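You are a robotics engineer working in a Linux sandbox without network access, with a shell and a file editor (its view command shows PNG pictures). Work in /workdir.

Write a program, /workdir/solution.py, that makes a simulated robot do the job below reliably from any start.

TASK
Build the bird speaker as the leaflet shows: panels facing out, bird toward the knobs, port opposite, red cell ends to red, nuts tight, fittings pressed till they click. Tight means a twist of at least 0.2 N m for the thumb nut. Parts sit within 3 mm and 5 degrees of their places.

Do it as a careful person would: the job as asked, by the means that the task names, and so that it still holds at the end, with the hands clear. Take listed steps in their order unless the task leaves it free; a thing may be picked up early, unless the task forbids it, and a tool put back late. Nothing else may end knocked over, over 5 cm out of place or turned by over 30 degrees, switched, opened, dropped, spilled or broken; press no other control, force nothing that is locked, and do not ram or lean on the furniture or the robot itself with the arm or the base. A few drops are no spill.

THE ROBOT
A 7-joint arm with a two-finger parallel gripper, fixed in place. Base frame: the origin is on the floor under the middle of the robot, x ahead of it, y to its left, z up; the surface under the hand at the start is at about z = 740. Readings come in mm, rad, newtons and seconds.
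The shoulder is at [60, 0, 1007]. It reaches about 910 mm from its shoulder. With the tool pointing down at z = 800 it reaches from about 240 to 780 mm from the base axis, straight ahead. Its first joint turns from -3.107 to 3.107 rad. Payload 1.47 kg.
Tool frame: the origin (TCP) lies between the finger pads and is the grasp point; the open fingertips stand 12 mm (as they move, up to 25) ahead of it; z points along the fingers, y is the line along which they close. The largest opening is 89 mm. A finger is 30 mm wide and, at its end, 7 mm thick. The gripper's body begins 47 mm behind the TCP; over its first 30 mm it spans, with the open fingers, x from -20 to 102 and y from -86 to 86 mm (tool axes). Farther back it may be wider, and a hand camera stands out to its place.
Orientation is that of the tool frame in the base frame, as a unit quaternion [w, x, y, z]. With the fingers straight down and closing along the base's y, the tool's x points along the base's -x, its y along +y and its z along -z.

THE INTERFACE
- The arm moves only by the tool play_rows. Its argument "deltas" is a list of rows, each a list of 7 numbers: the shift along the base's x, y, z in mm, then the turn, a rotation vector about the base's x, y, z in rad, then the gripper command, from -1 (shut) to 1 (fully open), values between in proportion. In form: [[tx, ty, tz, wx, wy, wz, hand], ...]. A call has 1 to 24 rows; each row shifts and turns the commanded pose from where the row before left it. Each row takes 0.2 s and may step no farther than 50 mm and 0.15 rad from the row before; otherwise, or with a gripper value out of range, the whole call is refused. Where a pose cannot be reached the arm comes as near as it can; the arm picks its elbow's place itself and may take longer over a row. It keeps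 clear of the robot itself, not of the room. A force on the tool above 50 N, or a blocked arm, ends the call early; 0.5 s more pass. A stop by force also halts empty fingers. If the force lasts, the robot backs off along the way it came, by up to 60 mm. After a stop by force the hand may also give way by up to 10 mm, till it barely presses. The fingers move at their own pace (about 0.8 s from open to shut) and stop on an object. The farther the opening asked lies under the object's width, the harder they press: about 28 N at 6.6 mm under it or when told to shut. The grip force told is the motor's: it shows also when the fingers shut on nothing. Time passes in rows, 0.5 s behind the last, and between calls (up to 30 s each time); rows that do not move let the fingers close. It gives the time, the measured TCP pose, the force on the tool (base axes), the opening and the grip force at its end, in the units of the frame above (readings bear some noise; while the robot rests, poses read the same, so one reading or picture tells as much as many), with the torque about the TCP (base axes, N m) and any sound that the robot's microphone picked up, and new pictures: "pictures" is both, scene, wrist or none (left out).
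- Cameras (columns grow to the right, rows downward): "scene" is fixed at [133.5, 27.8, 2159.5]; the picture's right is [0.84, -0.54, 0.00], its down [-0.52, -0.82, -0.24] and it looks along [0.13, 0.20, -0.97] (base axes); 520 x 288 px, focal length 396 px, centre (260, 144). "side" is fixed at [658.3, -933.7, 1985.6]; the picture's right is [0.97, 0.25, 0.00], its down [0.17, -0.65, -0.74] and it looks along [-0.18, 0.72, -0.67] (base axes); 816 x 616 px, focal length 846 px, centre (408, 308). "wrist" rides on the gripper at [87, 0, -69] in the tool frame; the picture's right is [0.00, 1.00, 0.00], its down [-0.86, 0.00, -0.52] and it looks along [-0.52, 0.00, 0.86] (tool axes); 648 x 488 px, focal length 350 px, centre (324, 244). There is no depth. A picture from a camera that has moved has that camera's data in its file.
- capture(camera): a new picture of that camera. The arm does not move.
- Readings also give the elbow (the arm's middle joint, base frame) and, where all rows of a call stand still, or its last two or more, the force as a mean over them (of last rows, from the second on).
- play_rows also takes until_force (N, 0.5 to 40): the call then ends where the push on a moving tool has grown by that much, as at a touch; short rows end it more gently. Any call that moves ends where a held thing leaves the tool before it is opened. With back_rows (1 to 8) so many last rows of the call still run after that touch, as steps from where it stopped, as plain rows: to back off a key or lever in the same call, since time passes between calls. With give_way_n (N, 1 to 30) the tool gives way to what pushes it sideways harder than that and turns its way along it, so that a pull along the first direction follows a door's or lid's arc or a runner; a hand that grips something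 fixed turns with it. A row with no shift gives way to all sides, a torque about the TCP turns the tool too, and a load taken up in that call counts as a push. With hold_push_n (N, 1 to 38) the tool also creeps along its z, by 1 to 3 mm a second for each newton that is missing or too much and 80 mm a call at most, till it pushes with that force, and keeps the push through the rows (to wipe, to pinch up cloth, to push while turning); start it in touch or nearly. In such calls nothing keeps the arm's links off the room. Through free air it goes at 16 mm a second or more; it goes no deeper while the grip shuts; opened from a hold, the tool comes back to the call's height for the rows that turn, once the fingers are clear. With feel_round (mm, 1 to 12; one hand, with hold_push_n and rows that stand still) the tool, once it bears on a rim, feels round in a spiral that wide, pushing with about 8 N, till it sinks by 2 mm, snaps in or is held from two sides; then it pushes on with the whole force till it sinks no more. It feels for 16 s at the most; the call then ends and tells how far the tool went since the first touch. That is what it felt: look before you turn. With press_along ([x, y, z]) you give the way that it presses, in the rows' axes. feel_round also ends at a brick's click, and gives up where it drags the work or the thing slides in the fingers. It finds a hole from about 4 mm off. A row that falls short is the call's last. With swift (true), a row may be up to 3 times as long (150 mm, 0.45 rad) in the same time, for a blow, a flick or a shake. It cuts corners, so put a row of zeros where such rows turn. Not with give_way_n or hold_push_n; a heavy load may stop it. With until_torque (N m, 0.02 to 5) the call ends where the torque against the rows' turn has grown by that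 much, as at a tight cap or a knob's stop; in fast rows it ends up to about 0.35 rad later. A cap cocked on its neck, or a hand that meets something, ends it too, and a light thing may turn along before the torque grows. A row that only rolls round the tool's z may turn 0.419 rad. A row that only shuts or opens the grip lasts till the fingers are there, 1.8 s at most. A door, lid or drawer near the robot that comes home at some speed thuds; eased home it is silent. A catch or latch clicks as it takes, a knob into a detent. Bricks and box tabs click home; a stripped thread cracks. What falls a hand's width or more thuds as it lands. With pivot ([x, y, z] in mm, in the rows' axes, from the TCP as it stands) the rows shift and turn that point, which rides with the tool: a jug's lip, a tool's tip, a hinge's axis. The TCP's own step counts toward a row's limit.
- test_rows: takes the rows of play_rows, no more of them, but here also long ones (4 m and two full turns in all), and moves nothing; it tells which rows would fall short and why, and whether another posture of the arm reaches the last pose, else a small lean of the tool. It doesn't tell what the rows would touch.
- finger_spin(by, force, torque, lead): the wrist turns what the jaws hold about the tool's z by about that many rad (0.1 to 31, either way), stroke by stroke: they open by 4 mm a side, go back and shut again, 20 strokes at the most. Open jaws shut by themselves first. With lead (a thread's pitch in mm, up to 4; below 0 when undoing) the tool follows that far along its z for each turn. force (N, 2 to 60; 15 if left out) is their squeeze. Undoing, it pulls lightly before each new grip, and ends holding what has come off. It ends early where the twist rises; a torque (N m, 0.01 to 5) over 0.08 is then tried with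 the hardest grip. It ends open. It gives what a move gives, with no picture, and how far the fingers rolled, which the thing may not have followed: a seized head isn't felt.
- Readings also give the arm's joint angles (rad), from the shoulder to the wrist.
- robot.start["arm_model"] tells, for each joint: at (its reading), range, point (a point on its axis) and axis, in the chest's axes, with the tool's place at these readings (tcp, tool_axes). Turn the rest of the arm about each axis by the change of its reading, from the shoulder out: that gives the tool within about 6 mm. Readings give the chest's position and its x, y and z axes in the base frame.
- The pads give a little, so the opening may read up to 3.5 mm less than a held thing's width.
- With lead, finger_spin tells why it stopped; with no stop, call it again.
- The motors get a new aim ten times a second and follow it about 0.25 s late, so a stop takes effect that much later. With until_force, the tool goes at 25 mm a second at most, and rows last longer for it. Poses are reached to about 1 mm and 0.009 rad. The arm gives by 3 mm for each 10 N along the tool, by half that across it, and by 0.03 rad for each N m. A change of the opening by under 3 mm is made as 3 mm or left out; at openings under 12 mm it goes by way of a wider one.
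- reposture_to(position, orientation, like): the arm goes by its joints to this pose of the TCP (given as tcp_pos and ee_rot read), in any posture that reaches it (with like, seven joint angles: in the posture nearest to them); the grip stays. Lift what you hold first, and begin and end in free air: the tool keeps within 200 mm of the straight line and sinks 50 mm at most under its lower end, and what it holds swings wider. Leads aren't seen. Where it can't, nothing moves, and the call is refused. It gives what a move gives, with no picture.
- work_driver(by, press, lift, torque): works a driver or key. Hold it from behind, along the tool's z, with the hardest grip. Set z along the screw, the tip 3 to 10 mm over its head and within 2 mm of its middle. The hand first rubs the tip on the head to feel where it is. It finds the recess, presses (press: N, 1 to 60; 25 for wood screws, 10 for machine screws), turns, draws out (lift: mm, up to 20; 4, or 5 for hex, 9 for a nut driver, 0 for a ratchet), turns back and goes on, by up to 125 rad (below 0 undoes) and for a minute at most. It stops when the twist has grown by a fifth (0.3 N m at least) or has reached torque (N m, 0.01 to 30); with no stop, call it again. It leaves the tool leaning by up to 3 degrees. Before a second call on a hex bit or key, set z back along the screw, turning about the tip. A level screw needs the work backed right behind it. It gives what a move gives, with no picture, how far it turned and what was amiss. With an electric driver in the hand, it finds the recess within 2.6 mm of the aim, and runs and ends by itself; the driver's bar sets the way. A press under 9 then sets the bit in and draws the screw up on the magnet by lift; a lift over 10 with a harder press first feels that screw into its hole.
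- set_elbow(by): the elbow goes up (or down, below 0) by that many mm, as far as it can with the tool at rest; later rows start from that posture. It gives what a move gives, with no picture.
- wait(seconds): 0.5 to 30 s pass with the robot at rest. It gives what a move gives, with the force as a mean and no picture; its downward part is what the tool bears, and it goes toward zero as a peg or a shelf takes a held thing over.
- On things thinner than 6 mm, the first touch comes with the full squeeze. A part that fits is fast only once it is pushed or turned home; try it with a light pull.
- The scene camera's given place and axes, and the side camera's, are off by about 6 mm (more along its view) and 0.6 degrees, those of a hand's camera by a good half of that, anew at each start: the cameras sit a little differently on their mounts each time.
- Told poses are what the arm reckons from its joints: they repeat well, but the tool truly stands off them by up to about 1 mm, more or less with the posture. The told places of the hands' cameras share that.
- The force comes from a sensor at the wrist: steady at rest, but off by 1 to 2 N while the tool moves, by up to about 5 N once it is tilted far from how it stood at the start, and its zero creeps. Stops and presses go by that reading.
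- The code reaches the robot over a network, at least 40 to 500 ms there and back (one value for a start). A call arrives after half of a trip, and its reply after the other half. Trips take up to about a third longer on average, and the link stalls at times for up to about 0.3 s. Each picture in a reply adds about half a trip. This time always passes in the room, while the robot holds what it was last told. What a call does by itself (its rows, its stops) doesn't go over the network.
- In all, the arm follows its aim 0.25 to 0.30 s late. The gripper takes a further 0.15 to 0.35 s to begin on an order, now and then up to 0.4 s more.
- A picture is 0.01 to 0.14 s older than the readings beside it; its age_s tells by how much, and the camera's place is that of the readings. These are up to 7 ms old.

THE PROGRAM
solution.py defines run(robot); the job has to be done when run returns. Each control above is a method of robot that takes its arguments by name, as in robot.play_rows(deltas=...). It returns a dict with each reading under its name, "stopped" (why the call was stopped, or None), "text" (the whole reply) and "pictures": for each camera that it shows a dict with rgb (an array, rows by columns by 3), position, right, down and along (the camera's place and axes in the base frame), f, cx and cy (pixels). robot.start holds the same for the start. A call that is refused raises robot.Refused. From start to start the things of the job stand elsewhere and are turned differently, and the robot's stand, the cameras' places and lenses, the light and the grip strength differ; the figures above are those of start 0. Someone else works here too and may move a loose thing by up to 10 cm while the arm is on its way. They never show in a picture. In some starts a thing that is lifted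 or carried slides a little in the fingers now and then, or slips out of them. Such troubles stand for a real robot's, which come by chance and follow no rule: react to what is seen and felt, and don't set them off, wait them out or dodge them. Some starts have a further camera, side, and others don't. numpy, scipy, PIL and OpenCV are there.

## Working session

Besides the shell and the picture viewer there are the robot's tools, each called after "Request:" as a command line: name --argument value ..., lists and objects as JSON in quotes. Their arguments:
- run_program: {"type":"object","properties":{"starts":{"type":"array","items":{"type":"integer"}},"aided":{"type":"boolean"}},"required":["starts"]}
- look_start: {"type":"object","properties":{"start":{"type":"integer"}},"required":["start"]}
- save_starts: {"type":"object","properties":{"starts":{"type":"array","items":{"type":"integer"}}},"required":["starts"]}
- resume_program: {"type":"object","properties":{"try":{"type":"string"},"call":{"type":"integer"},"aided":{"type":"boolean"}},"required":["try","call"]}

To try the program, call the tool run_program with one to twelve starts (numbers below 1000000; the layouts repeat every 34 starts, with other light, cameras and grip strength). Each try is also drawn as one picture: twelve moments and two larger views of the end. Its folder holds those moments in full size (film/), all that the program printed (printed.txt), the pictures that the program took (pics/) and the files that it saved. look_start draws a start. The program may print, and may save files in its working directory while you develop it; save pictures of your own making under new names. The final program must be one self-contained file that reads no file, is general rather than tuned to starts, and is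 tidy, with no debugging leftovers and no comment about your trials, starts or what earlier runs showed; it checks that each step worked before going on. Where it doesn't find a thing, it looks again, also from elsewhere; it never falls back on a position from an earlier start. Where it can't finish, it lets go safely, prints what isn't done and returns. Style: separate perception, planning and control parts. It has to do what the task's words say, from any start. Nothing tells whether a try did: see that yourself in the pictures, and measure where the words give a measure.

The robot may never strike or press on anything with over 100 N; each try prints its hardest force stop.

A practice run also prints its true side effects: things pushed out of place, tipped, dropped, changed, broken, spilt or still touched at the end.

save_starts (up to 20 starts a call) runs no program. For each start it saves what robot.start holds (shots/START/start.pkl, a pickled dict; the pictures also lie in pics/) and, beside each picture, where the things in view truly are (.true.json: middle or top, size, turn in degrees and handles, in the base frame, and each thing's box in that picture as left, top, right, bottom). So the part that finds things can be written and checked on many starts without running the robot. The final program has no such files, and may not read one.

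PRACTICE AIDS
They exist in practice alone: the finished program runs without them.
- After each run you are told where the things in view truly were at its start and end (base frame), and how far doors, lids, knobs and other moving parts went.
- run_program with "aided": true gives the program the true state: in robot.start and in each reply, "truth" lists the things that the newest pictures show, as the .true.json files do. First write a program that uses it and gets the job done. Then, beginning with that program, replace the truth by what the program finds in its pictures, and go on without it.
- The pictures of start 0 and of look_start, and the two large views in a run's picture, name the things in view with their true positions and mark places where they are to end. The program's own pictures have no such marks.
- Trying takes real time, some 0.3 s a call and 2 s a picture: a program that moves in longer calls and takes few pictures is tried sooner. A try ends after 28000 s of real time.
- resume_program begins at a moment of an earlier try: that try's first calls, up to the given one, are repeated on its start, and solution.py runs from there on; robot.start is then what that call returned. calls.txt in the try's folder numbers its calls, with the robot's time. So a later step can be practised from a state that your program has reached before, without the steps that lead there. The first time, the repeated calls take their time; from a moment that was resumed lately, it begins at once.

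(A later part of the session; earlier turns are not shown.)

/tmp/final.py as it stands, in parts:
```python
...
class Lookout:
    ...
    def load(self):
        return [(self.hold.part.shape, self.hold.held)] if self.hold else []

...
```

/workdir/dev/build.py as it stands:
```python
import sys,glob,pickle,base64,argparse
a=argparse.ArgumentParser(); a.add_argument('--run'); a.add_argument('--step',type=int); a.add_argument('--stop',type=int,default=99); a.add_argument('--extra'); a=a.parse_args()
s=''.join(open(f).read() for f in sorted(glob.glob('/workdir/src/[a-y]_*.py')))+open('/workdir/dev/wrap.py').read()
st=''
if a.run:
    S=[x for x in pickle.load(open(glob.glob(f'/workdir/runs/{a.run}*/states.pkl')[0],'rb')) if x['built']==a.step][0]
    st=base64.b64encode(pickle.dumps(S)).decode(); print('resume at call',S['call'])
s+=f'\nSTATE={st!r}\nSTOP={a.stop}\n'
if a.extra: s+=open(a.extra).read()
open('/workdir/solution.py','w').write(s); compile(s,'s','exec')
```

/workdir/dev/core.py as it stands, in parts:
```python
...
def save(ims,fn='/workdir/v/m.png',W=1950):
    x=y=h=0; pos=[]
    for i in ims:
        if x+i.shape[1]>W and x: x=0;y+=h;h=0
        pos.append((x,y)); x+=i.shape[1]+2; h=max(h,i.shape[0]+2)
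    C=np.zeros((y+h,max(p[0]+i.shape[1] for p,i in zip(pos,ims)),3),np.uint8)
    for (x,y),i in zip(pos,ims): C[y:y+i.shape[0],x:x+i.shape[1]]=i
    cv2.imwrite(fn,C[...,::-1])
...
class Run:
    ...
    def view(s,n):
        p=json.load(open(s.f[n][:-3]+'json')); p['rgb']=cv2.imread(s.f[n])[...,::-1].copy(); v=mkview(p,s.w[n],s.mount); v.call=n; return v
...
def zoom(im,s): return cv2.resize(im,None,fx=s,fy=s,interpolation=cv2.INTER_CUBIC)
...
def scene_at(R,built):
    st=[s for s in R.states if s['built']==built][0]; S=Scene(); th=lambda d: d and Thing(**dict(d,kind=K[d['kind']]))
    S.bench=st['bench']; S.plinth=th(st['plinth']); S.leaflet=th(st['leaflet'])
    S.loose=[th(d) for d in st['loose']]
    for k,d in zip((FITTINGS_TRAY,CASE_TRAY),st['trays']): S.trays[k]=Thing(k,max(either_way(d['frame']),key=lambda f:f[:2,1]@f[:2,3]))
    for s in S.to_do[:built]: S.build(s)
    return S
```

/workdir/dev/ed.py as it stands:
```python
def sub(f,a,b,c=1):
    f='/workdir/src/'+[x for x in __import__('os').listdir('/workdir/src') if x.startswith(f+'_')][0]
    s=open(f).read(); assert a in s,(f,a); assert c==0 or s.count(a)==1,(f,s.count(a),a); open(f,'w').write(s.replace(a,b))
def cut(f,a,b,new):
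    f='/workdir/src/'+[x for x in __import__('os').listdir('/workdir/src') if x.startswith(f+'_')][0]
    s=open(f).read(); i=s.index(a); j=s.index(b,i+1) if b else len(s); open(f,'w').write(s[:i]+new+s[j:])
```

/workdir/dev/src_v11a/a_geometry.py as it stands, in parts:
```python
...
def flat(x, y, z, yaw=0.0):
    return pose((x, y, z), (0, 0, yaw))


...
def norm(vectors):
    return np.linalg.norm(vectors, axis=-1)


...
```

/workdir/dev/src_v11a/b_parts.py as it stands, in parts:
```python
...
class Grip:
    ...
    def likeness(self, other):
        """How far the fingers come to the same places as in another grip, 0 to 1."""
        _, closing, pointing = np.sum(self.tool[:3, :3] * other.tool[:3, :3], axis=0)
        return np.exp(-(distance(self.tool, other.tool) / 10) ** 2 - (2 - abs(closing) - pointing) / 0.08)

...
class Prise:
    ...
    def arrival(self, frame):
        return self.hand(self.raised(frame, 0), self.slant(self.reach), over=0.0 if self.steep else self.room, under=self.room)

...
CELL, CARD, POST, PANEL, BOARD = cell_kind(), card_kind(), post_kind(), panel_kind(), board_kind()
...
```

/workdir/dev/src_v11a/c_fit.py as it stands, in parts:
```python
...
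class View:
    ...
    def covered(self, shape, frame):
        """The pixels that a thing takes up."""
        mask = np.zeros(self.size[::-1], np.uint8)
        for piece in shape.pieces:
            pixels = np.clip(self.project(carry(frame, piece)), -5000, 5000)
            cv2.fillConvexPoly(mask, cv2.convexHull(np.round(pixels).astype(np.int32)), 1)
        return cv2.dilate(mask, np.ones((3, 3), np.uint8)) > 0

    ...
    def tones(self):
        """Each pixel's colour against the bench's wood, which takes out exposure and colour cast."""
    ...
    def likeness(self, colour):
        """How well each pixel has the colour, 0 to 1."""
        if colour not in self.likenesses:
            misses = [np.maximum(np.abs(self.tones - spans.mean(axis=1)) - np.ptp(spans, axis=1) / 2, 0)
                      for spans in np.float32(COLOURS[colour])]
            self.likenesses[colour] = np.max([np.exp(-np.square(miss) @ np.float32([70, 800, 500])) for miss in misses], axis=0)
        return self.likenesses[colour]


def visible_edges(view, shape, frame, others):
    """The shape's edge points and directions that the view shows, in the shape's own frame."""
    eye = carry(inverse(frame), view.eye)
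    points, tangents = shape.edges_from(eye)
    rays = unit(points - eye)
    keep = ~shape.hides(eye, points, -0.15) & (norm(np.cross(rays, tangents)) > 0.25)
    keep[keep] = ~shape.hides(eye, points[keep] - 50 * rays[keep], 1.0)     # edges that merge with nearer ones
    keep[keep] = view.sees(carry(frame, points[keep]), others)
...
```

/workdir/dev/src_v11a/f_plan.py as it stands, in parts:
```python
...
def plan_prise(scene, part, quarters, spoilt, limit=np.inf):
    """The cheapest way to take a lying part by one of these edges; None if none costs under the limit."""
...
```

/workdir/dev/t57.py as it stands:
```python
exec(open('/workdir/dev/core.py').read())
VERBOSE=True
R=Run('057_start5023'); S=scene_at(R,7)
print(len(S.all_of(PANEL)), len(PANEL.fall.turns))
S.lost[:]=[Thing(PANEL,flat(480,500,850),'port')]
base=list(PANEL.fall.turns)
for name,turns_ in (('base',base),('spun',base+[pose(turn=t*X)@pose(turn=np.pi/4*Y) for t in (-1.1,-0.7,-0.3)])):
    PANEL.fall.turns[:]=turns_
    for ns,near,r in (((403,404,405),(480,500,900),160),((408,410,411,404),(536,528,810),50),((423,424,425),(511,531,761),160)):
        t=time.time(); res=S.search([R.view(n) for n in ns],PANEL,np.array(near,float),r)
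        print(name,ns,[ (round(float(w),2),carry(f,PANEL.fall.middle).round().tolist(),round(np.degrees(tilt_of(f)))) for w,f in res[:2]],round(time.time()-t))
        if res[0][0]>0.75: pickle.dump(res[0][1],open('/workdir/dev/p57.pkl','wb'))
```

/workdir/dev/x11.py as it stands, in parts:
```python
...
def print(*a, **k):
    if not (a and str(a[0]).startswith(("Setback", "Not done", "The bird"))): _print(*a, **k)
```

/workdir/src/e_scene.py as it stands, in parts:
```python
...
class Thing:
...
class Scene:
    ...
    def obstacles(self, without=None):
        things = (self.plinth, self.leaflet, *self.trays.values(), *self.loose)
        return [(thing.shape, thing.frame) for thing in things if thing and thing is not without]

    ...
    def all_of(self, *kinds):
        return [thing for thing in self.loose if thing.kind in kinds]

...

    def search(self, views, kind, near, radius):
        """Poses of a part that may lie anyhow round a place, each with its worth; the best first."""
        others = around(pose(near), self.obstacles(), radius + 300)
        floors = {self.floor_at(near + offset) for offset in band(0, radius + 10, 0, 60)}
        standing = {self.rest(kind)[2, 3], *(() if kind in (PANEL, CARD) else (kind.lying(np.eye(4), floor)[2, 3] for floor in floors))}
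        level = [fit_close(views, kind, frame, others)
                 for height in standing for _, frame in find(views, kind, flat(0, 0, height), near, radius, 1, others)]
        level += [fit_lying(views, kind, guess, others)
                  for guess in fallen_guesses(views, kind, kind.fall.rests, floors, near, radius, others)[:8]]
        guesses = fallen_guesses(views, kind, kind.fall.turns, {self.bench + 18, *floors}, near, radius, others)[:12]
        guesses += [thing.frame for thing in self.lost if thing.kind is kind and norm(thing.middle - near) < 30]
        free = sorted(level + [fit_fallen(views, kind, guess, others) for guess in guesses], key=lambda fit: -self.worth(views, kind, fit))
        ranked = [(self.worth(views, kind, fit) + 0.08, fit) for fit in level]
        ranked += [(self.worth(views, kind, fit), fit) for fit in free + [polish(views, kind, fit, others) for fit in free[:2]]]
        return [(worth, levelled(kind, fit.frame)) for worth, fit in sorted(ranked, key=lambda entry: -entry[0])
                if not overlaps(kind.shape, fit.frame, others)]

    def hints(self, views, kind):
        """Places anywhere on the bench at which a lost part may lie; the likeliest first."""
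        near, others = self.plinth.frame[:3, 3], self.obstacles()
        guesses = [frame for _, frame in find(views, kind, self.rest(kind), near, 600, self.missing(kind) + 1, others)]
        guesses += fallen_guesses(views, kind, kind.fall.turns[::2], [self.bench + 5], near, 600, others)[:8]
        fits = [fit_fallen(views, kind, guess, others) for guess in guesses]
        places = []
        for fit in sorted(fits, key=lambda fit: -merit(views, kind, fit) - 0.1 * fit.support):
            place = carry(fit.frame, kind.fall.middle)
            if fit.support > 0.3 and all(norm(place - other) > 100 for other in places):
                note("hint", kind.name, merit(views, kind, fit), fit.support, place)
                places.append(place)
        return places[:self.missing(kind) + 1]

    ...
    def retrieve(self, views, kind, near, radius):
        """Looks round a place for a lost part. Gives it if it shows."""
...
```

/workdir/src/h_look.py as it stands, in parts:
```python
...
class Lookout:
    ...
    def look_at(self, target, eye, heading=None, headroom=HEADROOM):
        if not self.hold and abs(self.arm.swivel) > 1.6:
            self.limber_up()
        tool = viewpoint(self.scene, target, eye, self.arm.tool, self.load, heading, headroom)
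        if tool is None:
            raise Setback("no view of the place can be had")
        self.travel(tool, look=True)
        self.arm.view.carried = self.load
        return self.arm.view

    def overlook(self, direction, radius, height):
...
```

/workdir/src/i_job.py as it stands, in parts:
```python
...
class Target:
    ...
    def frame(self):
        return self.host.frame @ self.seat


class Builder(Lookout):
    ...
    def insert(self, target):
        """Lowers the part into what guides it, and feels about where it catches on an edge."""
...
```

View /workdir/v/m.png

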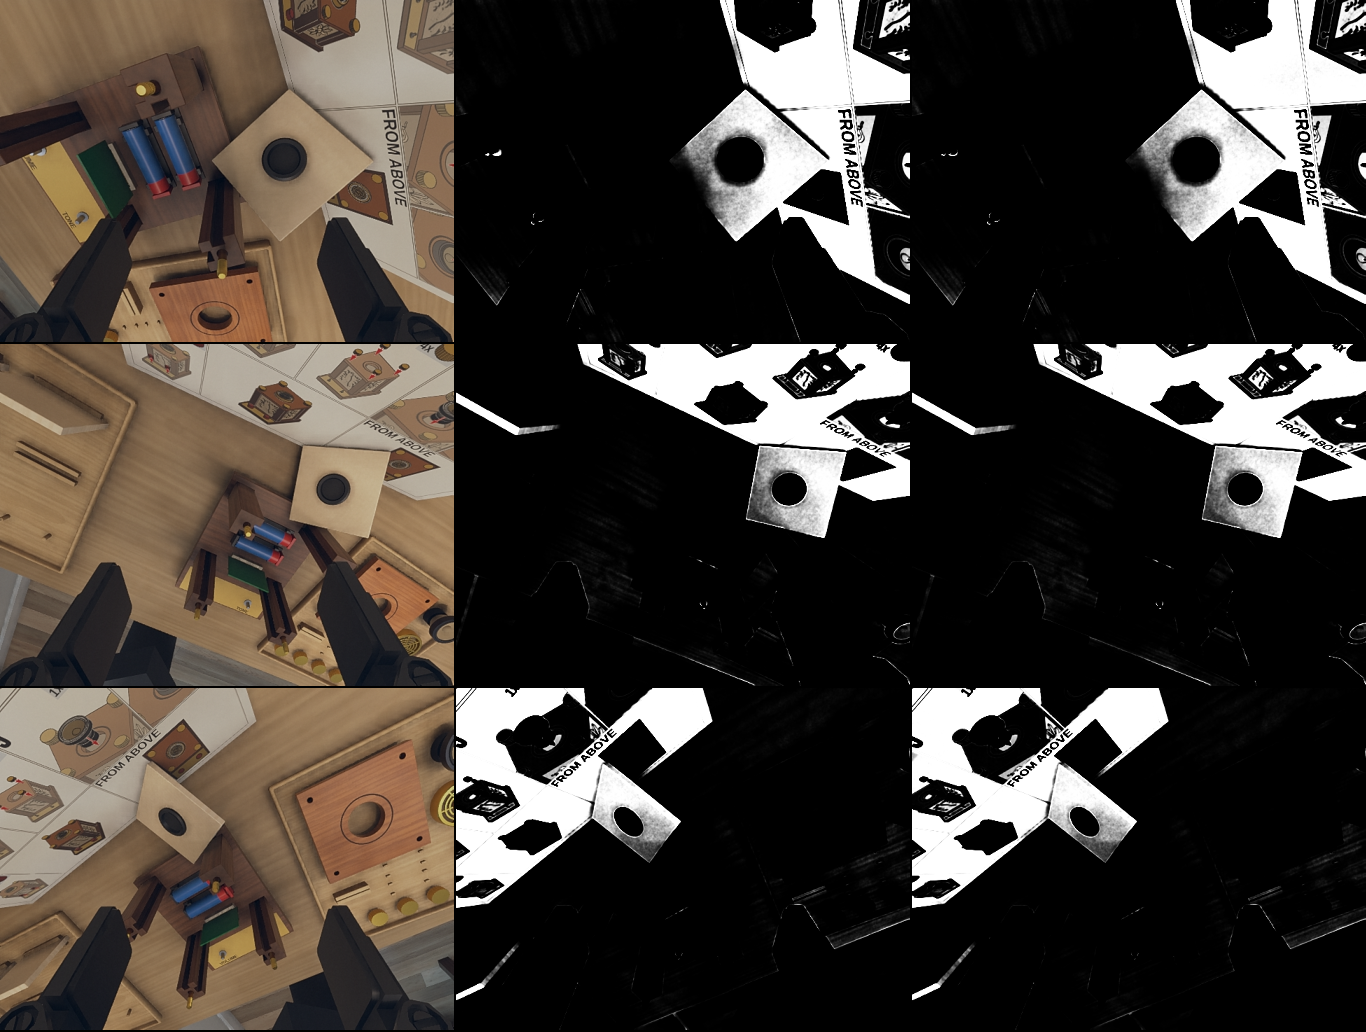

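```bash
cd /workdir && sed -n 1,92p src/c_fit.py; sed -n 318,330p src/b_parts.py
```

```text
# =============================================================================
# Perception: fitting shapes to pictures
# =============================================================================


def camera_pose(picture):
    told = np.eye(4)
    told[:3] = np.column_stack([picture[key] for key in ("right", "down", "along", "position")])
    return pose(told[:3, 3], turn_of(told))


class View:
    """One picture of the hand's camera. The mount is the correction to the camera's told pose."""

    def __init__(self, picture, opening, mount):
        self.smooth = cv2.GaussianBlur(picture["rgb"].astype(np.float32), (0, 0), 0.7)
        self.size = np.array(self.smooth.shape[1::-1])
        self.focal = picture["f"]
        self.centre = np.array([picture["cx"], picture["cy"]]) - 0.5
        self.told = camera_pose(picture)
        self.tool = self.told @ inverse(CAMERA)
        self.opening = opening
        self.mount = mount
        self.carried = []       # shapes that ride with the tool and hide the bench, with their poses in it
        self.likenesses = {}

    @property
    def camera(self):
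        return self.told @ self.mount

    @property
    def eye(self):
        return self.camera[:3, 3]

    def project(self, points):
        local = carry(inverse(self.camera), points)
        return self.centre + self.focal * local[..., :2] / np.maximum(local[..., 2:], 1.0)

    def sample(self, image, pixels):
        pixels = pixels.astype(np.float32)
        return cv2.remap(image, pixels[..., 0], pixels[..., 1], cv2.INTER_LINEAR, borderMode=cv2.BORDER_REPLICATE)

    def lookup(self, image, points):
        pixels = np.clip(self.project(points) + 0.5, 0, self.size - 1).astype(int)
        return image[pixels[..., 1], pixels[..., 0]]

    def covered(self, shape, frame):
        """The pixels that a thing takes up."""
        mask = np.zeros(self.size[::-1], np.uint8)
        for piece in shape.pieces:
            pixels = np.clip(self.project(carry(frame, piece)), -5000, 5000)
            cv2.fillConvexPoly(mask, cv2.convexHull(np.round(pixels).astype(np.int32)), 1)
        return cv2.dilate(mask, np.ones((3, 3), np.uint8)) > 0

    def clear(self):
        """The pixels that show neither the fingers, nor what they carry, nor the picture's border."""
        clear = np.pad(np.ones(self.size[::-1] - 10, bool), 5)
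        for shape, held in [(finger_shape(round(self.opening)), np.eye(4)), *self.carried]:
            clear &= ~self.covered(shape, self.tool @ held)
        return clear

    def sees(self, points, others=()):
        """Which points lie in the picture, hidden neither by the fingers nor by the other things."""
        seen = self.lookup(self.clear, points)
        for shape, frame in others:
            back = inverse(frame)
            seen[seen] = ~shape.hides(carry(back, self.eye), carry(back, points[seen]), 0.8)
        return seen

    def tones(self):
        """Each pixel's colour against the bench's wood, which takes out exposure and colour cast."""
        logs = np.log(self.smooth + 8)
        tones = np.dstack([logs[..., 0], logs[..., 0] - logs[..., 1], logs[..., 1] - logs[..., 2]])
        lit = tones[::4, ::4][tones[::4, ::4, 0] > 4.6]
        wood = np.array([5.2, 0.23, 0.31])
        for width in (0.1, 0.07, 0.05, 0.04):
            alike = lit[norm(lit[:, 1:] - wood[1:]) < width]
            if len(alike) > 200:
                wood = np.median(alike, axis=0)
        return tones - wood.astype(np.float32)

    def grain(self):
        """Each pixel's edge strength, 0 to 1, as a vector at twice the angle of the edge's normal."""
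        scale = 8 * np.sqrt(self.smooth.mean(axis=2, keepdims=True) + 20)
        right, down = (cv2.Sobel(self.smooth, cv2.CV_32F, *order) / scale for order in ((1, 0), (0, 1)))
        doubled = np.dstack([(right ** 2 - down ** 2).sum(axis=2), (2 * right * down).sum(axis=2)])
        return cv2.GaussianBlur(doubled / (norm(doubled)[..., None] + 0.2), (0, 0), 1.0)

def leaflet_kind():
    lean = pose(turn=(-0.51, 0, 0))
    shape = Shape(8).block((-210, 210), (0, 4), (0, 297), lean)
    shape.hull([(x, y, z) for x in (-210, 210) for y, z in ((5, 0), (150, 0), (150, 255))])     # its stand
    corners = carry(lean, [(-210, 0, 297), (-210, 0, 0), (210, 0, 0), (210, 0, 297)])
    for a, b in zip(corners, np.roll(corners, -1, axis=0)):
        shape.line(a, b)
    margin = np.vstack([patch((-205, 205), (0, 0), (6, 16), 40), *(patch((a * 195, a * 203), (0, 0), (6, 150)) for a in (-1, 1))])
    wood = np.vstack([patch((-205, 205), (-20, -8), (0, 0), 40), *(patch((a * 222, a * 235), (0, 15), (0, 0), 10) for a in (-1, 1))])
    return Kind("leaflet", shape, [("white", carry(lean, margin)), ("wood", wood)], symmetry=1, stands=0.0, leans=(0.05, 0.0))


def slot_shape(length, gap, depth):
```

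```bash
cd /workdir && python3 - <<'EOF'
import sys; sys.path.insert(0,'dev')
from ed import *
sub('c','''        return self.likenesses[colour]

''','''        return self.likenesses[colour]

    def discount_paper(self, area):
        """Paper has nearly a panel's colour. In this area, what has just the paper's tint no longer counts as that."""
        paper = self.tones[area & (self.likeness("white") > 0.5)]
        if len(paper) > 1000:
            same = area & (norm(self.tones[..., 1:] - np.median(paper, axis=0)[1:]) < 0.045)
            self.likeness("pale")[same] = self.likeness("sunlit")[same] = 0

''')
sub('h','''        self.arm.view.carried = self.load
        return self.arm.view
''','''        view, leaflet = self.arm.view, self.scene.leaflet
        view.carried = self.load
        if leaflet:
            view.discount_paper(view.covered(leaflet.shape, leaflet.frame))
        return view
''')
sub('e','''if thing.kind is kind and norm(thing.middle - near) < 30]''','''if thing.kind is kind and norm(thing.middle - near) < max(radius, 30)]''')
EOF
cat > dev/t58.py <<'EOF'
exec(open('/workdir/dev/core.py').read())
ims=[]
for run,b,ns in (('057_start5023',7,(408,425)),('055_start5023',7,(337,345)),('055_start131',6,(0,)),('055_start135',6,(0,)),('055_start126',6,(0,)),('054_start23',None,(0,))):
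    try: R=Run(run); S=scene_at(R,b or R.states[0]['built'])
    except Exception as e: print(run,e); continue
    if ns==(0,):
        ns=sorted(list(R.f)[:60],key=lambda n:-min(R.view(n).covered(S.leaflet.shape,S.leaflet.frame).mean(),.3)-.5*min(sum(R.view(n).covered(p.shape,p.frame).mean() for p in S.all_of(PANEL)),.05)*10)[:1]
    for n in ns:
        v=R.view(n); a=(255*v.likeness('sunlit')).astype(np.uint8); v.discount_paper(v.covered(S.leaflet.shape,S.leaflet.frame)); c=(255*v.likeness('sunlit')).astype(np.uint8)
        ims+=[zoom(v.rgb,.53),zoom(np.dstack([a,c,c]),.53)]
save(ims,W=1400)
EOF
python3 dev/t58.py
```

```text
(no output)
```

View /workdir/v/m.png

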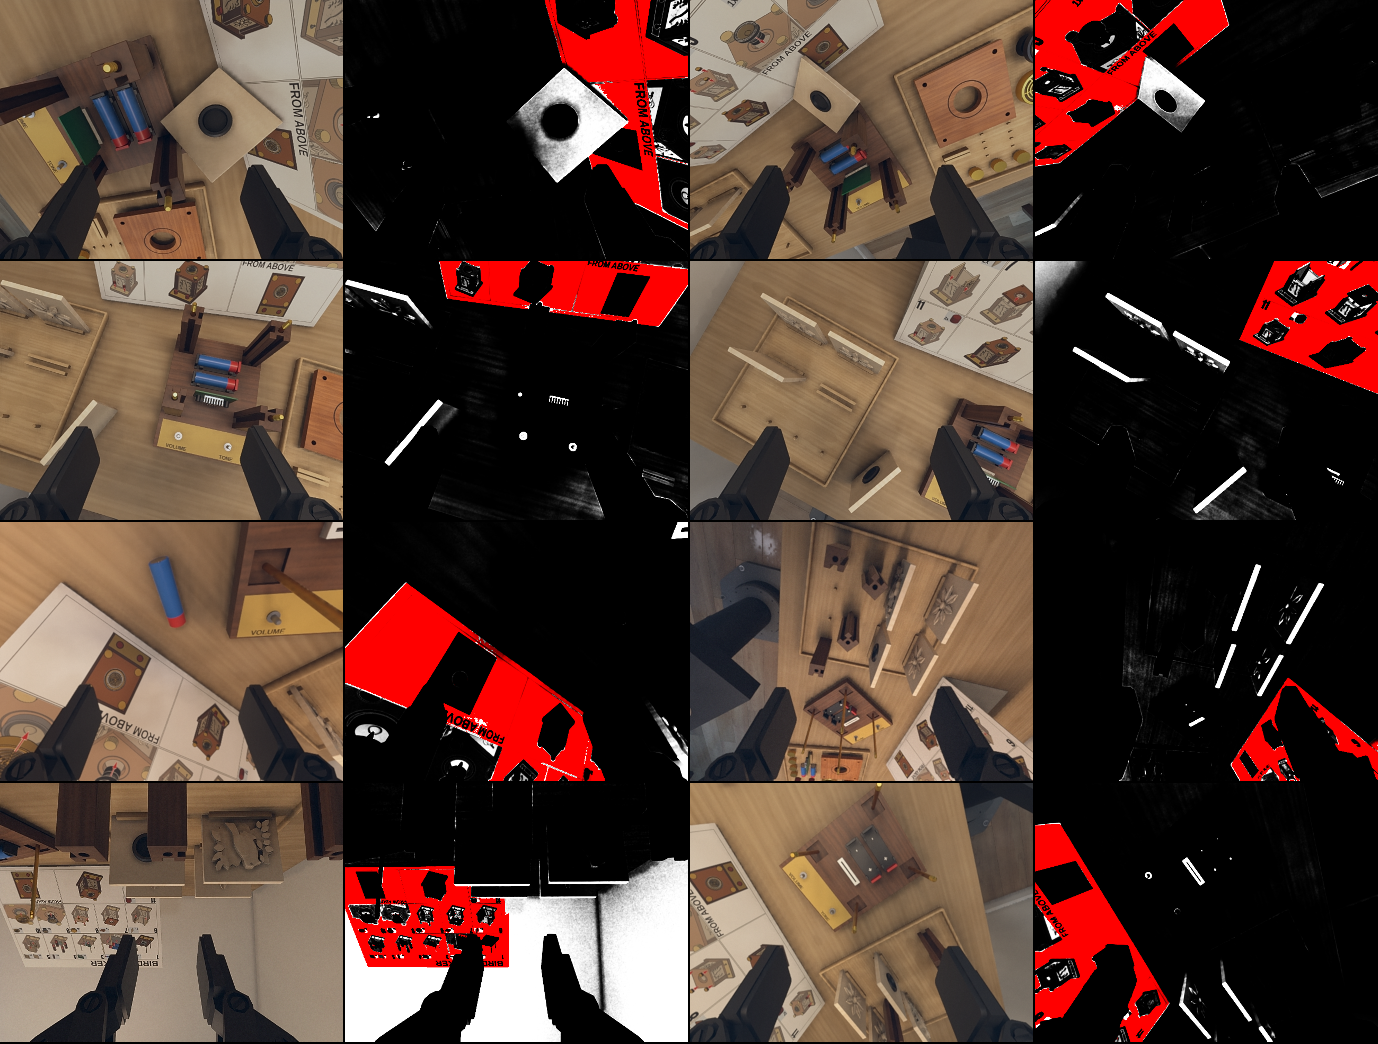

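```bash
cd /workdir && python3 - <<'EOF'
import sys; sys.path.insert(0,'dev')
from ed import *
sub('h','''        view, leaflet = self.arm.view, self.scene.leaflet
        view.carried = self.load
        if leaflet:
            view.discount_paper(view.covered(leaflet.shape, leaflet.frame))
        return view
''','''        self.arm.view.carried = self.load
        return self.arm.view
''')
sub('e','''    def search(self, views, kind, near, radius):
        """Poses of a part that may lie anyhow round a place, each with its worth; the best first."""
''','''    def discount_leaflet(self, views, kind):
        if kind is PANEL and self.leaflet:
            for view in views:
                view.discount_paper(view.covered(self.leaflet.shape, self.leaflet.frame))

    def search(self, views, kind, near, radius):
        """Poses of a part that may lie anyhow round a place, each with its worth; the best first."""
        self.discount_leaflet(views, kind)
''')
sub('e','''        near, others = self.plinth.frame[:3, 3], self.obstacles()
        guesses = [frame''','''        self.discount_leaflet(views, kind)
        near, others = self.plinth.frame[:3, 3], self.obstacles()
        guesses = [frame''')
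EOF
python3 dev/t57.py
```

```text
3 5
base (403, 404, 405) [(0.9, [548.0, 524.0, 791.0], 53), (0.9, [548.0, 524.0, 791.0], 53)] 28
base (408, 410, 411, 404) [(0.8, [548.0, 524.0, 790.0], 53), (0.8, [548.0, 524.0, 790.0], 53)] 17
base (423, 424, 425) [(0.91, [550.0, 522.0, 788.0], 56), (0.91, [550.0, 522.0, 788.0], 56)] 30
spun (403, 404, 405) [(0.72, [547.0, 523.0, 790.0], 82), (0.7, [547.0, 523.0, 791.0], 82)] 36
spun (408, 410, 411, 404) [(0.8, [548.0, 524.0, 790.0], 53), (0.8, [548.0, 524.0, 790.0], 53)] 20
spun (423, 424, 425) [(0.7, [549.0, 521.0, 787.0], 79), (0.7, [549.0, 521.0, 787.0], 79)] 36
```

```bash
cd /workdir && cat > dev/t59.py <<'EOF'
exec(open('/workdir/dev/core.py').read())
VERBOSE=True
R=Run('057_start5023'); S=scene_at(R,7)
S.lost[:]=[Thing(PANEL,flat(480,500,850),'port')]
part=S.retrieve([R.view(n) for n in (408,410,411,404)],PANEL,np.array([536,528,810.]),50)
print(part.frame, part.middle, part.face)
for q in range(4):
    t=time.time(); pr=plan_prise(S,part,[q],[]); print(q, pr and (pr.bite,pr.reach,pr.yaw,pr.arrival(part.frame)[0][:3,2]), round(time.time()-t,1))
EOF
python3 dev/t59.py; grep -hE "^[0-9]+ (prise|grip|fallen panel|search panel|pinched|SETBACK)" runs/04*/log.txt runs/05*/log.txt | grep -A6 -E "search panel (0\.[6-9]|1\.).* [2-6][0-9]\.[0-9]+$" | cut -c1-110 | head -50
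```

```text
search panel 0.7983285283976669 [547.9 523.6 789.8] 53.151962838315946
search panel 0.7971453077947558 [547.9 523.6 789.8] 53.158297679279826
panel 0.021657364 1.1801455 0.101787806
fallen panel [0.766 0.539 0.766 0.539] 1.1801455 port
[[ -0.315   0.532   0.786 510.895]
 [ -0.932  -0.33   -0.151 530.711]
 [  0.179  -0.78    0.6   761.593]
 [  0.      0.      0.      1.   ]] [547.913 523.621 789.838] port
prise inf None
0 None 0.0
prise inf None
1 None 0.0
prise inf None
2 None 0.0
prise inf None
3 None 0.4
571 search panel 0.87 [615.  608.4 777.6] 42.92
571 search panel 0.82 [620.9 591.7 784. ] 29.21
571 fallen panel [0.67 0.67 0.67 0.67] 0.02 bird
574 search panel 0.99 [633.4 606.2 756.8] 73.48
574 search panel 0.99 [633.4 606.2 756.8] 73.48
574 fallen panel [0.76 0.76 0.76 0.76] 0.05 bird
576 prise 8.00 None
576 prise inf None
--
601 search panel 0.90 [630.5 602.8 766. ] 59.78
601 search panel 0.89 [630.5 602.9 766.3] 60.45
601 fallen panel [0.65 0.65 0.65 0.64] 0.02 bird
604 search panel 0.98 [641.6 599.6 748. ] 81.16
604 search panel 0.91 [630.9 605.6 760.9] 114.67
604 fallen panel [0.75 0.75 0.75 0.75] 0.08 bird
604 prise 8.00 None
604 prise inf None
--
647 search panel 1.02 [636.2 600.9 760.1] 66.41
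647 search panel 0.96 [641.2 599.7 743.5] 86.96
647 fallen panel [0.75 0.75 0.75 0.75] 0.02 bird
647 prise 8.00 None
647 prise inf None
647 SETBACK the fallen panel cannot be taken up [635.9  601.12 760.03]
651 search panel 0.95 [637.8 601.9 754.1] 105.52
--
231 search panel 1.08 [194.5 689.3 773.5] 65.64
231 search panel 1.08 [194.5 689.3 773.5] 65.64
231 fallen panel [0.82 0.63 0.82 0.63] 1.21 port
235 search panel 1.04 [193.8 689.2 773.9] 64.99
235 search panel 1.04 [193.8 689.2 773.9] 64.99
235 fallen panel [0.79 0.48 0.79 0.48] 1.21 port
235 prise 8.00 None
244 grip 36.10 17.30 [ 0.2  0.4 -0.1] [0.0 0.0 0.0 | 0 0 0]
255 search panel 1.00 [ 98.7 615.1 759.1] 77.36
255 search panel 1.00 [ 98.7 615.1 759.1] 77.36
255 fallen panel [0.76 0.59 0.76 0.59] 1.21 port
--
523 search panel 0.66 [719.9 718.9 779.6] 65.94
523 search panel 0.60 [733.5 715.6 763.5] 69.82
523 fallen panel [0.49 0.5  0.49 0.5 ] 0.00 bird
526 search panel 0.78 [748.  710.6 748.9] 89.93
526 search panel 0.70 [748.  710.6 748.9] 89.93
526 fallen panel [0.52 0.53 0.52 0.53] 0.00 bird
526 prise 8.00 None
526 prise inf None
--
411 search panel 0.80 [547.9 523.6 789.8] 53.16
411 search panel 0.54 [550.2 523.9 785.7] 58.32
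411 fallen panel [0.76 0.54 0.76 0.54] 1.18 port
```

```bash
cd /workdir && cp -r src dev/src_v11b && python3 - <<'EOF'
import json,glob,textwrap
P=[json.load(open(sorted(glob.glob(f'runs/055_start{s}/pics/*_wrist.json'))[0]))['position'] for s in (5023,131,135)]
print(P)
a=open('dev/x11.py').read(); b=open('dev/x9.py').read()
open('dev/x13.py','w').write(f'''
SEED=11; ODDS={{"else":0.17,"panel":0.2,"top board":0.1}}
_run0=run
def run(robot):
    here=np.array(robot.start["pictures"]["wrist"]["position"])
    exec({a!r} if min(norm(np.array({P!r})-here))<1 else {b!r}, globals())
    _run0(robot)
''')
EOF
python3 dev/final.py /tmp/v11.py && wc -l /tmp/v11.py && python3 -m pyflakes /tmp/v11.py 2>&1 | head; python3 dev/build.py --extra dev/x13.py
```

```text
[[342.8, 280.6, 1116.9], [205.9, 242.5, 1080.1], [367.8, 136.2, 1073.4]]
undefined set()
unused {'__post_init__', '_'}
unread attrs set()
lines 2782 longest 139 over 140: 0
2782 /tmp/v11.py
python3.13: No module named pyflakes
```

Request:
run_program --starts '[131,135,5023,140,147,153,158,164]' --aided true

```text
start 131: the program ran to its end; ended at 3923 s after 1032 calls; force stops 0; side effects: none; picture: runs/058_start131/film.png
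truly, at the start (base frame, mm): speaker plinth middle [314.0, 489.0, 809.0], turned -176.0 degrees; corner post middle [-5.0, 695.0, 796.0], turned -45.0 degrees; corner post middle [100.0, 655.0, 796.0], turned 143.0 degrees; corner post middle [50.0, 724.0, 796.0], turned -76.0 degrees; corner post middle [122.0, 568.0, 796.0], turned -45.0 degrees; bird panel middle [87.0, 745.0, 793.0], turned -45.0 degrees; port panel middle [175.0, 663.0, 793.0], turned -45.0 degrees; rosette panel middle [150.0, 808.0, 793.0], turned -45.0 degrees; rosette panel middle [235.0, 723.0, 793.0], turned -45.0 degrees; top board middle [559.0, 359.0, 761.0], turned -41.0 degrees; small loudspeaker middle [669.0, 311.0, 764.0], turned -41.0 degrees; brass grille middle [622.0, 254.0, 752.0], turned -41.0 degrees; amplifier card middle [452.0, 303.0, 771.0], turned -41.0 degrees; battery cell middle [524.0, 260.0, 755.0], turned -42.0 degrees; wooden knob middle [581.0, 199.0, 754.0], turned -41.0 degrees; battery cell middle [501.0, 234.0, 755.0], turned -42.0 degrees
truly, at the end (base frame, mm): speaker plinth middle [315.0, 488.0, 809.0], turned -177.0 degrees; corner post middle [258.0, 518.0, 809.0], turned -86.0 degrees; corner post middle [370.0, 523.0, 809.0], turned -178.0 degrees; corner post middle [263.0, 406.0, 809.0], turned 3.0 degrees; bird panel middle [314.0, 524.0, 811.0], turned -177.0 degrees; port panel middle [320.0, 407.0, 811.0], turned 3.0 degrees; rosette panel middle [375.0, 467.0, 811.0], turned 93.0 degrees; rosette panel middle [259.0, 461.0, 811.0], turned -87.0 degrees; top board middle [317.0, 465.0, 864.0], turned 3.0 degrees; small loudspeaker middle [317.0, 465.0, 859.0], turned -9.0 degrees; brass grille middle [317.0, 465.0, 876.0], turned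 52.0 degrees; amplifier card middle [314.0, 502.0, 790.0], turned -177.0 degrees; battery cell middle [318.0, 434.0, 776.0], turned -178.0 degrees; wooden knob middle [352.0, 566.0, 775.0], turned 115.0 degrees; battery cell middle [316.0, 465.0, 776.0], turned -178.0 degrees; wooden knob middle [272.0, 562.0, 775.0], turned -83.0 degrees
built 20

start 135: the program ran to its end; ended at 3530 s after 913 calls; force stops 0; side effects: none; picture: runs/058_start135/film.png
truly, at the start (base frame, mm): speaker plinth middle [338.0, 423.0, 809.0], turned 98.0 degrees; corner post middle [-5.0, 624.0, 796.0], turned -45.0 degrees; corner post middle [50.0, 651.0, 796.0], turned 105.0 degrees; corner post middle [103.0, 574.0, 796.0], turned 100.0 degrees; corner post middle [122.0, 497.0, 796.0], turned -45.0 degrees; bird panel middle [87.0, 674.0, 793.0], turned -45.0 degrees; port panel middle [175.0, 593.0, 793.0], turned -45.0 degrees; rosette panel middle [150.0, 737.0, 793.0], turned -45.0 degrees; rosette panel middle [235.0, 652.0, 793.0], turned -45.0 degrees; top board middle [550.0, 253.0, 761.0], turned -38.0 degrees; small loudspeaker middle [664.0, 212.0, 764.0], turned -38.0 degrees; brass grille middle [620.0, 153.0, 752.0], turned -38.0 degrees; amplifier card middle [447.0, 191.0, 771.0], turned -38.0 degrees; battery cell middle [522.0, 152.0, 755.0], turned -38.0 degrees; wooden knob middle [584.0, 95.0, 754.0], turned -38.0 degrees; battery cell middle [502.0, 125.0, 755.0], turned -38.0 degrees
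truly, at the end (base frame, mm): speaker plinth middle [337.0, 423.0, 809.0], turned 98.0 degrees; corner post middle [362.0, 483.0, 809.0], turned -172.0 degrees; corner post middle [266.0, 357.0, 809.0], turned 8.0 degrees; corner post middle [377.0, 372.0, 809.0], turned 99.0 degrees; corner post middle [251.0, 468.0, 809.0], turned -82.0 degrees; bird panel middle [373.0, 428.0, 811.0], turned 98.0 degrees; port panel middle [257.0, 412.0, 811.0], turned -82.0 degrees; rosette panel middle [322.0, 362.0, 811.0], turned 8.0 degrees; rosette panel middle [305.0, 478.0, 811.0], turned -172.0 degrees; top board middle [314.0, 420.0, 864.0], turned 8.0 degrees; small loudspeaker middle [314.0, 421.0, 859.0], turned 0.0 degrees; brass grille middle [314.0, 420.0, 876.0], turned 46.0 degrees; amplifier card middle [351.0, 425.0, 790.0], turned 97.0 degrees; battery cell middle [284.0, 416.0, 776.0], turned 98.0 degrees; wooden knob middle [407.0, 473.0, 775.0], turned 125.0 degrees; battery cell middle [315.0, 420.0, 776.0], turned 98.0 degrees
built 20

start 5023: the program ran to its end; ended at 3027 s after 866 calls; force stops 0; side effects: none; picture: runs/058_start5023/film.png
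truly, at the start (base frame, mm): speaker plinth middle [439.0, 456.0, 809.0], turned -43.0 degrees; corner post middle [23.0, 679.0, 796.0], turned -47.0 degrees; corner post middle [205.0, 708.0, 796.0], turned 165.0 degrees; corner post middle [104.0, 638.0, 796.0], turned -19.0 degrees; corner post middle [146.0, 547.0, 796.0], turned -47.0 degrees; bird panel middle [117.0, 725.0, 793.0], turned -47.0 degrees; port panel middle [203.0, 641.0, 793.0], turned -47.0 degrees; rosette panel middle [182.0, 786.0, 793.0], turned -47.0 degrees; rosette panel middle [264.0, 699.0, 793.0], turned -47.0 degrees; top board middle [606.0, 291.0, 761.0], turned -49.0 degrees; small loudspeaker middle [710.0, 229.0, 764.0], turned -49.0 degrees; brass grille middle [655.0, 179.0, 752.0], turned -49.0 degrees; amplifier card middle [493.0, 249.0, 771.0], turned -49.0 degrees; battery cell middle [559.0, 197.0, 755.0], turned -49.0 degrees; wooden knob middle [608.0, 129.0, 754.0], turned -49.0 degrees; battery cell middle [534.0, 174.0, 755.0], turned -49.0 degrees
truly, at the end (base frame, mm): speaker plinth middle [427.0, 442.0, 809.0], turned -42.0 degrees; corner post middle [446.0, 380.0, 809.0], turned 48.0 degrees; corner post middle [521.0, 463.0, 809.0], turned 138.0 degrees; corner post middle [363.0, 456.0, 809.0], turned -42.0 degrees; corner post middle [439.0, 539.0, 809.0], turned -132.0 degrees; bird panel middle [403.0, 416.0, 811.0], turned -42.0 degrees; port panel middle [482.0, 502.0, 811.0], turned 137.0 degrees; rosette panel middle [399.0, 498.0, 811.0], turned -133.0 degrees; rosette panel middle [485.0, 420.0, 811.0], turned 48.0 degrees; top board middle [443.0, 460.0, 864.0], turned -42.0 degrees; small loudspeaker middle [443.0, 460.0, 859.0],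 turned -16.0 degrees; brass grille middle [443.0, 460.0, 876.0], turned -106.0 degrees; amplifier card middle [417.0, 432.0, 790.0], turned -43.0 degrees; battery cell middle [463.0, 481.0, 776.0], turned -42.0 degrees; wooden knob middle [405.0, 358.0, 775.0], turned 97.0 degrees; battery cell middle [442.0, 459.0, 776.0], turned -42.0 degrees
built 20

start 140: the program ran to its end; ended at 2500 s after 737 calls; force stops 0; side effects: none; picture: runs/058_start140/film.png
truly, at the start (base frame, mm): speaker plinth middle [252.0, 478.0, 809.0], turned -100.0 degrees; corner post middle [-76.0, 695.0, 796.0], turned -45.0 degrees; corner post middle [-26.0, 729.0, 796.0], turned 111.0 degrees; corner post middle [9.0, 610.0, 796.0], turned 45.0 degrees; corner post middle [52.0, 568.0, 796.0], turned -45.0 degrees; bird panel middle [16.0, 745.0, 793.0], turned -45.0 degrees; port panel middle [105.0, 663.0, 793.0], turned -45.0 degrees; rosette panel middle [80.0, 808.0, 793.0], turned -45.0 degrees; rosette panel middle [164.0, 723.0, 793.0], turned -45.0 degrees; top board middle [491.0, 342.0, 761.0], turned -50.0 degrees; small loudspeaker middle [594.0, 278.0, 764.0], turned -50.0 degrees; brass grille middle [538.0, 229.0, 752.0], turned -50.0 degrees; amplifier card middle [377.0, 302.0, 771.0], turned -50.0 degrees; battery cell middle [443.0, 249.0, 755.0], turned -50.0 degrees; wooden knob middle [490.0, 181.0, 754.0], turned -50.0 degrees; battery cell middle [417.0, 227.0, 755.0], turned -50.0 degrees
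truly, at the end (base frame, mm): speaker plinth middle [252.0, 477.0, 809.0], turned -100.0 degrees; corner post middle [321.0, 408.0, 809.0], turned 80.0 degrees; corner post middle [340.0, 518.0, 809.0], turned 169.0 degrees; corner post middle [210.0, 428.0, 809.0], turned -10.0 degrees; corner post middle [230.0, 538.0, 809.0], turned -100.0 degrees; bird panel middle [217.0, 484.0, 811.0], turned -100.0 degrees; port panel middle [333.0, 463.0, 811.0], turned 80.0 degrees; rosette panel middle [286.0, 531.0, 811.0], turned 170.0 degrees; rosette panel middle [265.0, 416.0, 811.0], turned -10.0 degrees; top board middle [276.0, 473.0, 864.0], turned -10.0 degrees; small loudspeaker middle [275.0, 473.0, 859.0], turned -72.0 degrees; brass grille middle [276.0, 473.0, 876.0], turned -90.0 degrees; amplifier card middle [238.0, 479.0, 790.0], turned -100.0 degrees; battery cell middle [305.0, 468.0, 776.0], turned -100.0 degrees; wooden knob middle [184.0, 530.0, 775.0], turned 172.0 degrees; battery cell middle [274.0, 473.0, 776.0], turned -100.0 degrees
eaker knob built 20

start 147: the program ran to its end; ended at 8782 s after 1919 calls; force stops 0; side effects: none; picture: runs/058_start147/film.png
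truly, at the start (base frame, mm): speaker plinth middle [338.0, 467.0, 809.0], turned -37.0 degrees; corner post middle [-13.0, 627.0, 796.0], turned -43.0 degrees; corner post middle [106.0, 591.0, 796.0], turned -107.0 degrees; corner post middle [75.0, 545.0, 796.0], turned 47.0 degrees; corner post middle [118.0, 504.0, 796.0], turned -43.0 degrees; bird panel middle [78.0, 679.0, 793.0], turned -43.0 degrees; port panel middle [169.0, 600.0, 793.0], turned -43.0 degrees; rosette panel middle [139.0, 744.0, 793.0], turned -43.0 degrees; rosette panel middle [227.0, 662.0, 793.0], turned -43.0 degrees; top board middle [528.0, 296.0, 761.0], turned -36.0 degrees; small loudspeaker middle [642.0, 258.0, 764.0], turned -36.0 degrees; brass grille middle [601.0, 197.0, 752.0], turned -36.0 degrees; amplifier card middle [427.0, 229.0, 771.0], turned -36.0 degrees; battery cell middle [503.0, 193.0, 755.0], turned -36.0 degrees; wooden knob middle [566.0, 138.0, 754.0], turned -36.0 degrees; battery cell middle [483.0, 166.0, 755.0], turned -36.0 degrees
truly, at the end (base frame, mm): speaker plinth middle [338.0, 467.0, 809.0], turned -37.0 degrees; corner post middle [275.0, 475.0, 809.0], turned -37.0 degrees; corner post middle [431.0, 497.0, 809.0], turned 143.0 degrees; corner post middle [342.0, 564.0, 809.0], turned -127.0 degrees; corner post middle [364.0, 408.0, 809.0], turned 53.0 degrees; bird panel middle [35.0, 638.0, 757.0], turned 134.0 degrees; port panel middle [388.0, 533.0, 811.0], turned 143.0 degrees; rosette panel middle [123.0, 729.0, 793.0], turned -44.0 degrees; rosette panel middle [209.0, 645.0, 793.0], turned -44.0 degrees; top board middle [527.0, 295.0, 761.0], turned -36.0 degrees; small loudspeaker middle [642.0, 258.0, 764.0], turned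 -36.0 degrees; brass grille middle [600.0, 197.0, 752.0], turned -36.0 degrees; amplifier card middle [330.0, 456.0, 790.0], turned -37.0 degrees; battery cell middle [371.0, 510.0, 776.0], turned -37.0 degrees; wooden knob middle [565.0, 138.0, 754.0], turned -36.0 degrees; battery cell middle [352.0, 485.0, 776.0], turned -38.0 degrees
cell post panel built 8

start 153: the program ran to its end; ended at 4271 s after 731 calls; force stops 0; side effects: spk card on the floor; picture: runs/058_start153/film.png
truly, at the start (base frame, mm): speaker plinth middle [250.0, 453.0, 809.0], turned -62.0 degrees; corner post middle [-40.0, 653.0, 796.0], turned -42.0 degrees; corner post middle [7.0, 679.0, 796.0], turned 110.0 degrees; corner post middle [49.0, 572.0, 796.0], turned 48.0 degrees; corner post middle [93.0, 532.0, 796.0], turned -42.0 degrees; bird panel middle [50.0, 707.0, 793.0], turned -42.0 degrees; port panel middle [142.0, 630.0, 793.0], turned -42.0 degrees; rosette panel middle [110.0, 773.0, 793.0], turned -42.0 degrees; rosette panel middle [199.0, 693.0, 793.0], turned -42.0 degrees; top board middle [496.0, 337.0, 761.0], turned -44.0 degrees; small loudspeaker middle [604.0, 283.0, 764.0], turned -44.0 degrees; brass grille middle [554.0, 229.0, 752.0], turned -44.0 degrees; amplifier card middle [387.0, 286.0, 771.0], turned -44.0 degrees; battery cell middle [457.0, 239.0, 755.0], turned -44.0 degrees; wooden knob middle [511.0, 176.0, 754.0], turned -44.0 degrees; battery cell middle [433.0, 215.0, 755.0], turned -44.0 degrees
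truly, at the end (base frame, mm): speaker plinth middle [250.0, 453.0, 809.0], turned -62.0 degrees; corner post middle [-40.0, 653.0, 796.0], turned -42.0 degrees; corner post middle [7.0, 679.0, 796.0], turned 110.0 degrees; corner post middle [49.0, 572.0, 796.0], turned 48.0 degrees; corner post middle [93.0, 532.0, 796.0], turned -42.0 degrees; bird panel middle [50.0, 707.0, 793.0], turned -42.0 degrees; port panel middle [142.0, 630.0, 793.0], turned -42.0 degrees; rosette panel middle [110.0, 773.0, 793.0], turned -42.0 degrees; rosette panel middle [199.0, 693.0, 793.0], turned -42.0 degrees; top board middle [501.0, 358.0, 761.0], turned -47.0 degrees; small loudspeaker middle [607.0, 300.0, 764.0], turned -46.0 degrees; brass grille middle [555.0, 249.0, 752.0], turned -46.0 degrees; amplifier card middle [74.0, 365.0, 6.0], turned 118.0 degrees; battery cell middle [297.0, 478.0, 776.0], turned -62.0 degrees; wooden knob middle [510.0, 197.0, 754.0], turned -46.0 degrees; battery cell middle [269.0, 463.0, 776.0], turned -62.0 degrees
 card built 2

start 158: the program ran to its end; ended at 3032 s after 773 calls; force stops 0; side effects: none; picture: runs/058_start158/film.png
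truly, at the start (base frame, mm): speaker plinth middle [350.0, 445.0, 809.0], turned 135.0 degrees; corner post middle [-40.0, 677.0, 796.0], turned -47.0 degrees; corner post middle [1.0, 633.0, 796.0], turned 43.0 degrees; corner post middle [41.0, 655.0, 796.0], turned -152.0 degrees; corner post middle [84.0, 546.0, 796.0], turned -47.0 degrees; bird panel middle [53.0, 724.0, 793.0], turned -47.0 degrees; port panel middle [139.0, 640.0, 793.0], turned -47.0 degrees; rosette panel middle [118.0, 785.0, 793.0], turned -47.0 degrees; rosette panel middle [201.0, 698.0, 793.0], turned -47.0 degrees; top board middle [540.0, 300.0, 761.0], turned -54.0 degrees; small loudspeaker middle [637.0, 229.0, 764.0], turned -54.0 degrees; brass grille middle [578.0, 184.0, 752.0], turned -54.0 degrees; amplifier card middle [423.0, 269.0, 771.0], turned -54.0 degrees; battery cell middle [484.0, 211.0, 755.0], turned -54.0 degrees; wooden knob middle [527.0, 139.0, 754.0], turned -54.0 degrees; battery cell middle [457.0, 191.0, 755.0], turned -54.0 degrees
truly, at the end (base frame, mm): speaker plinth middle [350.0, 445.0, 809.0], turned 135.0 degrees; corner post middle [333.0, 350.0, 809.0], turned 45.0 degrees; corner post middle [254.0, 429.0, 809.0], turned -45.0 degrees; corner post middle [333.0, 508.0, 809.0], turned -136.0 degrees; corner post middle [412.0, 429.0, 809.0], turned 134.0 degrees; bird panel middle [375.0, 471.0, 811.0], turned 135.0 degrees; port panel middle [292.0, 387.0, 811.0], turned -45.0 degrees; rosette panel middle [374.0, 387.0, 811.0], turned 45.0 degrees; rosette panel middle [292.0, 470.0, 811.0], turned -135.0 degrees; top board middle [333.0, 429.0, 864.0], turned -45.0 degrees; small loudspeaker middle [333.0, 429.0, 859.0], turned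 -4.0 degrees; brass grille middle [333.0, 429.0, 876.0], turned 55.0 degrees; amplifier card middle [360.0, 455.0, 790.0], turned 135.0 degrees; battery cell middle [312.0, 407.0, 776.0], turned 135.0 degrees; wooden knob middle [432.0, 471.0, 775.0], turned 72.0 degrees; battery cell middle [334.0, 429.0, 776.0], turned 135.0 degrees
b nut rille built 20

start 164: the program ran to its end; ended at 2384 s after 631 calls; force stops 0; side effects: none; picture: runs/058_start164/film.png
truly, at the start (base frame, mm): speaker plinth middle [286.0, 467.0, 809.0], turned 31.0 degrees; corner post middle [-75.0, 615.0, 796.0], turned -40.0 degrees; corner post middle [54.0, 706.0, 796.0], turned 124.0 degrees; corner post middle [19.0, 607.0, 796.0], turned -46.0 degrees; corner post middle [62.0, 499.0, 796.0], turned -40.0 degrees; bird panel middle [12.0, 672.0, 793.0], turned -40.0 degrees; port panel middle [107.0, 598.0, 793.0], turned -40.0 degrees; rosette panel middle [70.0, 740.0, 793.0], turned -40.0 degrees; rosette panel middle [162.0, 663.0, 793.0], turned -40.0 degrees; top board middle [484.0, 273.0, 761.0], turned -50.0 degrees; small loudspeaker middle [586.0, 208.0, 764.0], turned -50.0 degrees; brass grille middle [531.0, 159.0, 752.0], turned -50.0 degrees; amplifier card middle [370.0, 234.0, 771.0], turned -50.0 degrees; battery cell middle [435.0, 180.0, 755.0], turned -50.0 degrees; wooden knob middle [482.0, 111.0, 754.0], turned -50.0 degrees; battery cell middle [409.0, 158.0, 755.0], turned -50.0 degrees
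truly, at the end (base frame, mm): speaker plinth middle [285.0, 467.0, 809.0], turned 31.0 degrees; corner post middle [351.0, 467.0, 809.0], turned 121.0 degrees; corner post middle [197.0, 507.0, 809.0], turned -59.0 degrees; corner post middle [293.0, 564.0, 809.0], turned -149.0 degrees; corner post middle [254.0, 411.0, 809.0], turned 31.0 degrees; bird panel middle [304.0, 437.0, 811.0], turned 30.0 degrees; port panel middle [244.0, 538.0, 811.0], turned -150.0 degrees; rosette panel middle [224.0, 458.0, 811.0], turned -59.0 degrees; rosette panel middle [325.0, 517.0, 811.0], turned 120.0 degrees; top board middle [274.0, 488.0, 864.0], turned -59.0 degrees; small loudspeaker middle [274.0, 488.0, 859.0], turned -4.0 degrees; brass grille middle [274.0, 488.0, 876.0], turned -94.0 degrees; amplifier card middle [292.0, 455.0, 790.0], turned 30.0 degrees; battery cell middle [258.0, 513.0, 776.0], turned 31.0 degrees; wooden knob middle [290.0, 381.0, 775.0], turned -145.0 degrees; battery cell middle [274.0, 486.0, 776.0], turned 31.0 degrees
b nut built 20
```

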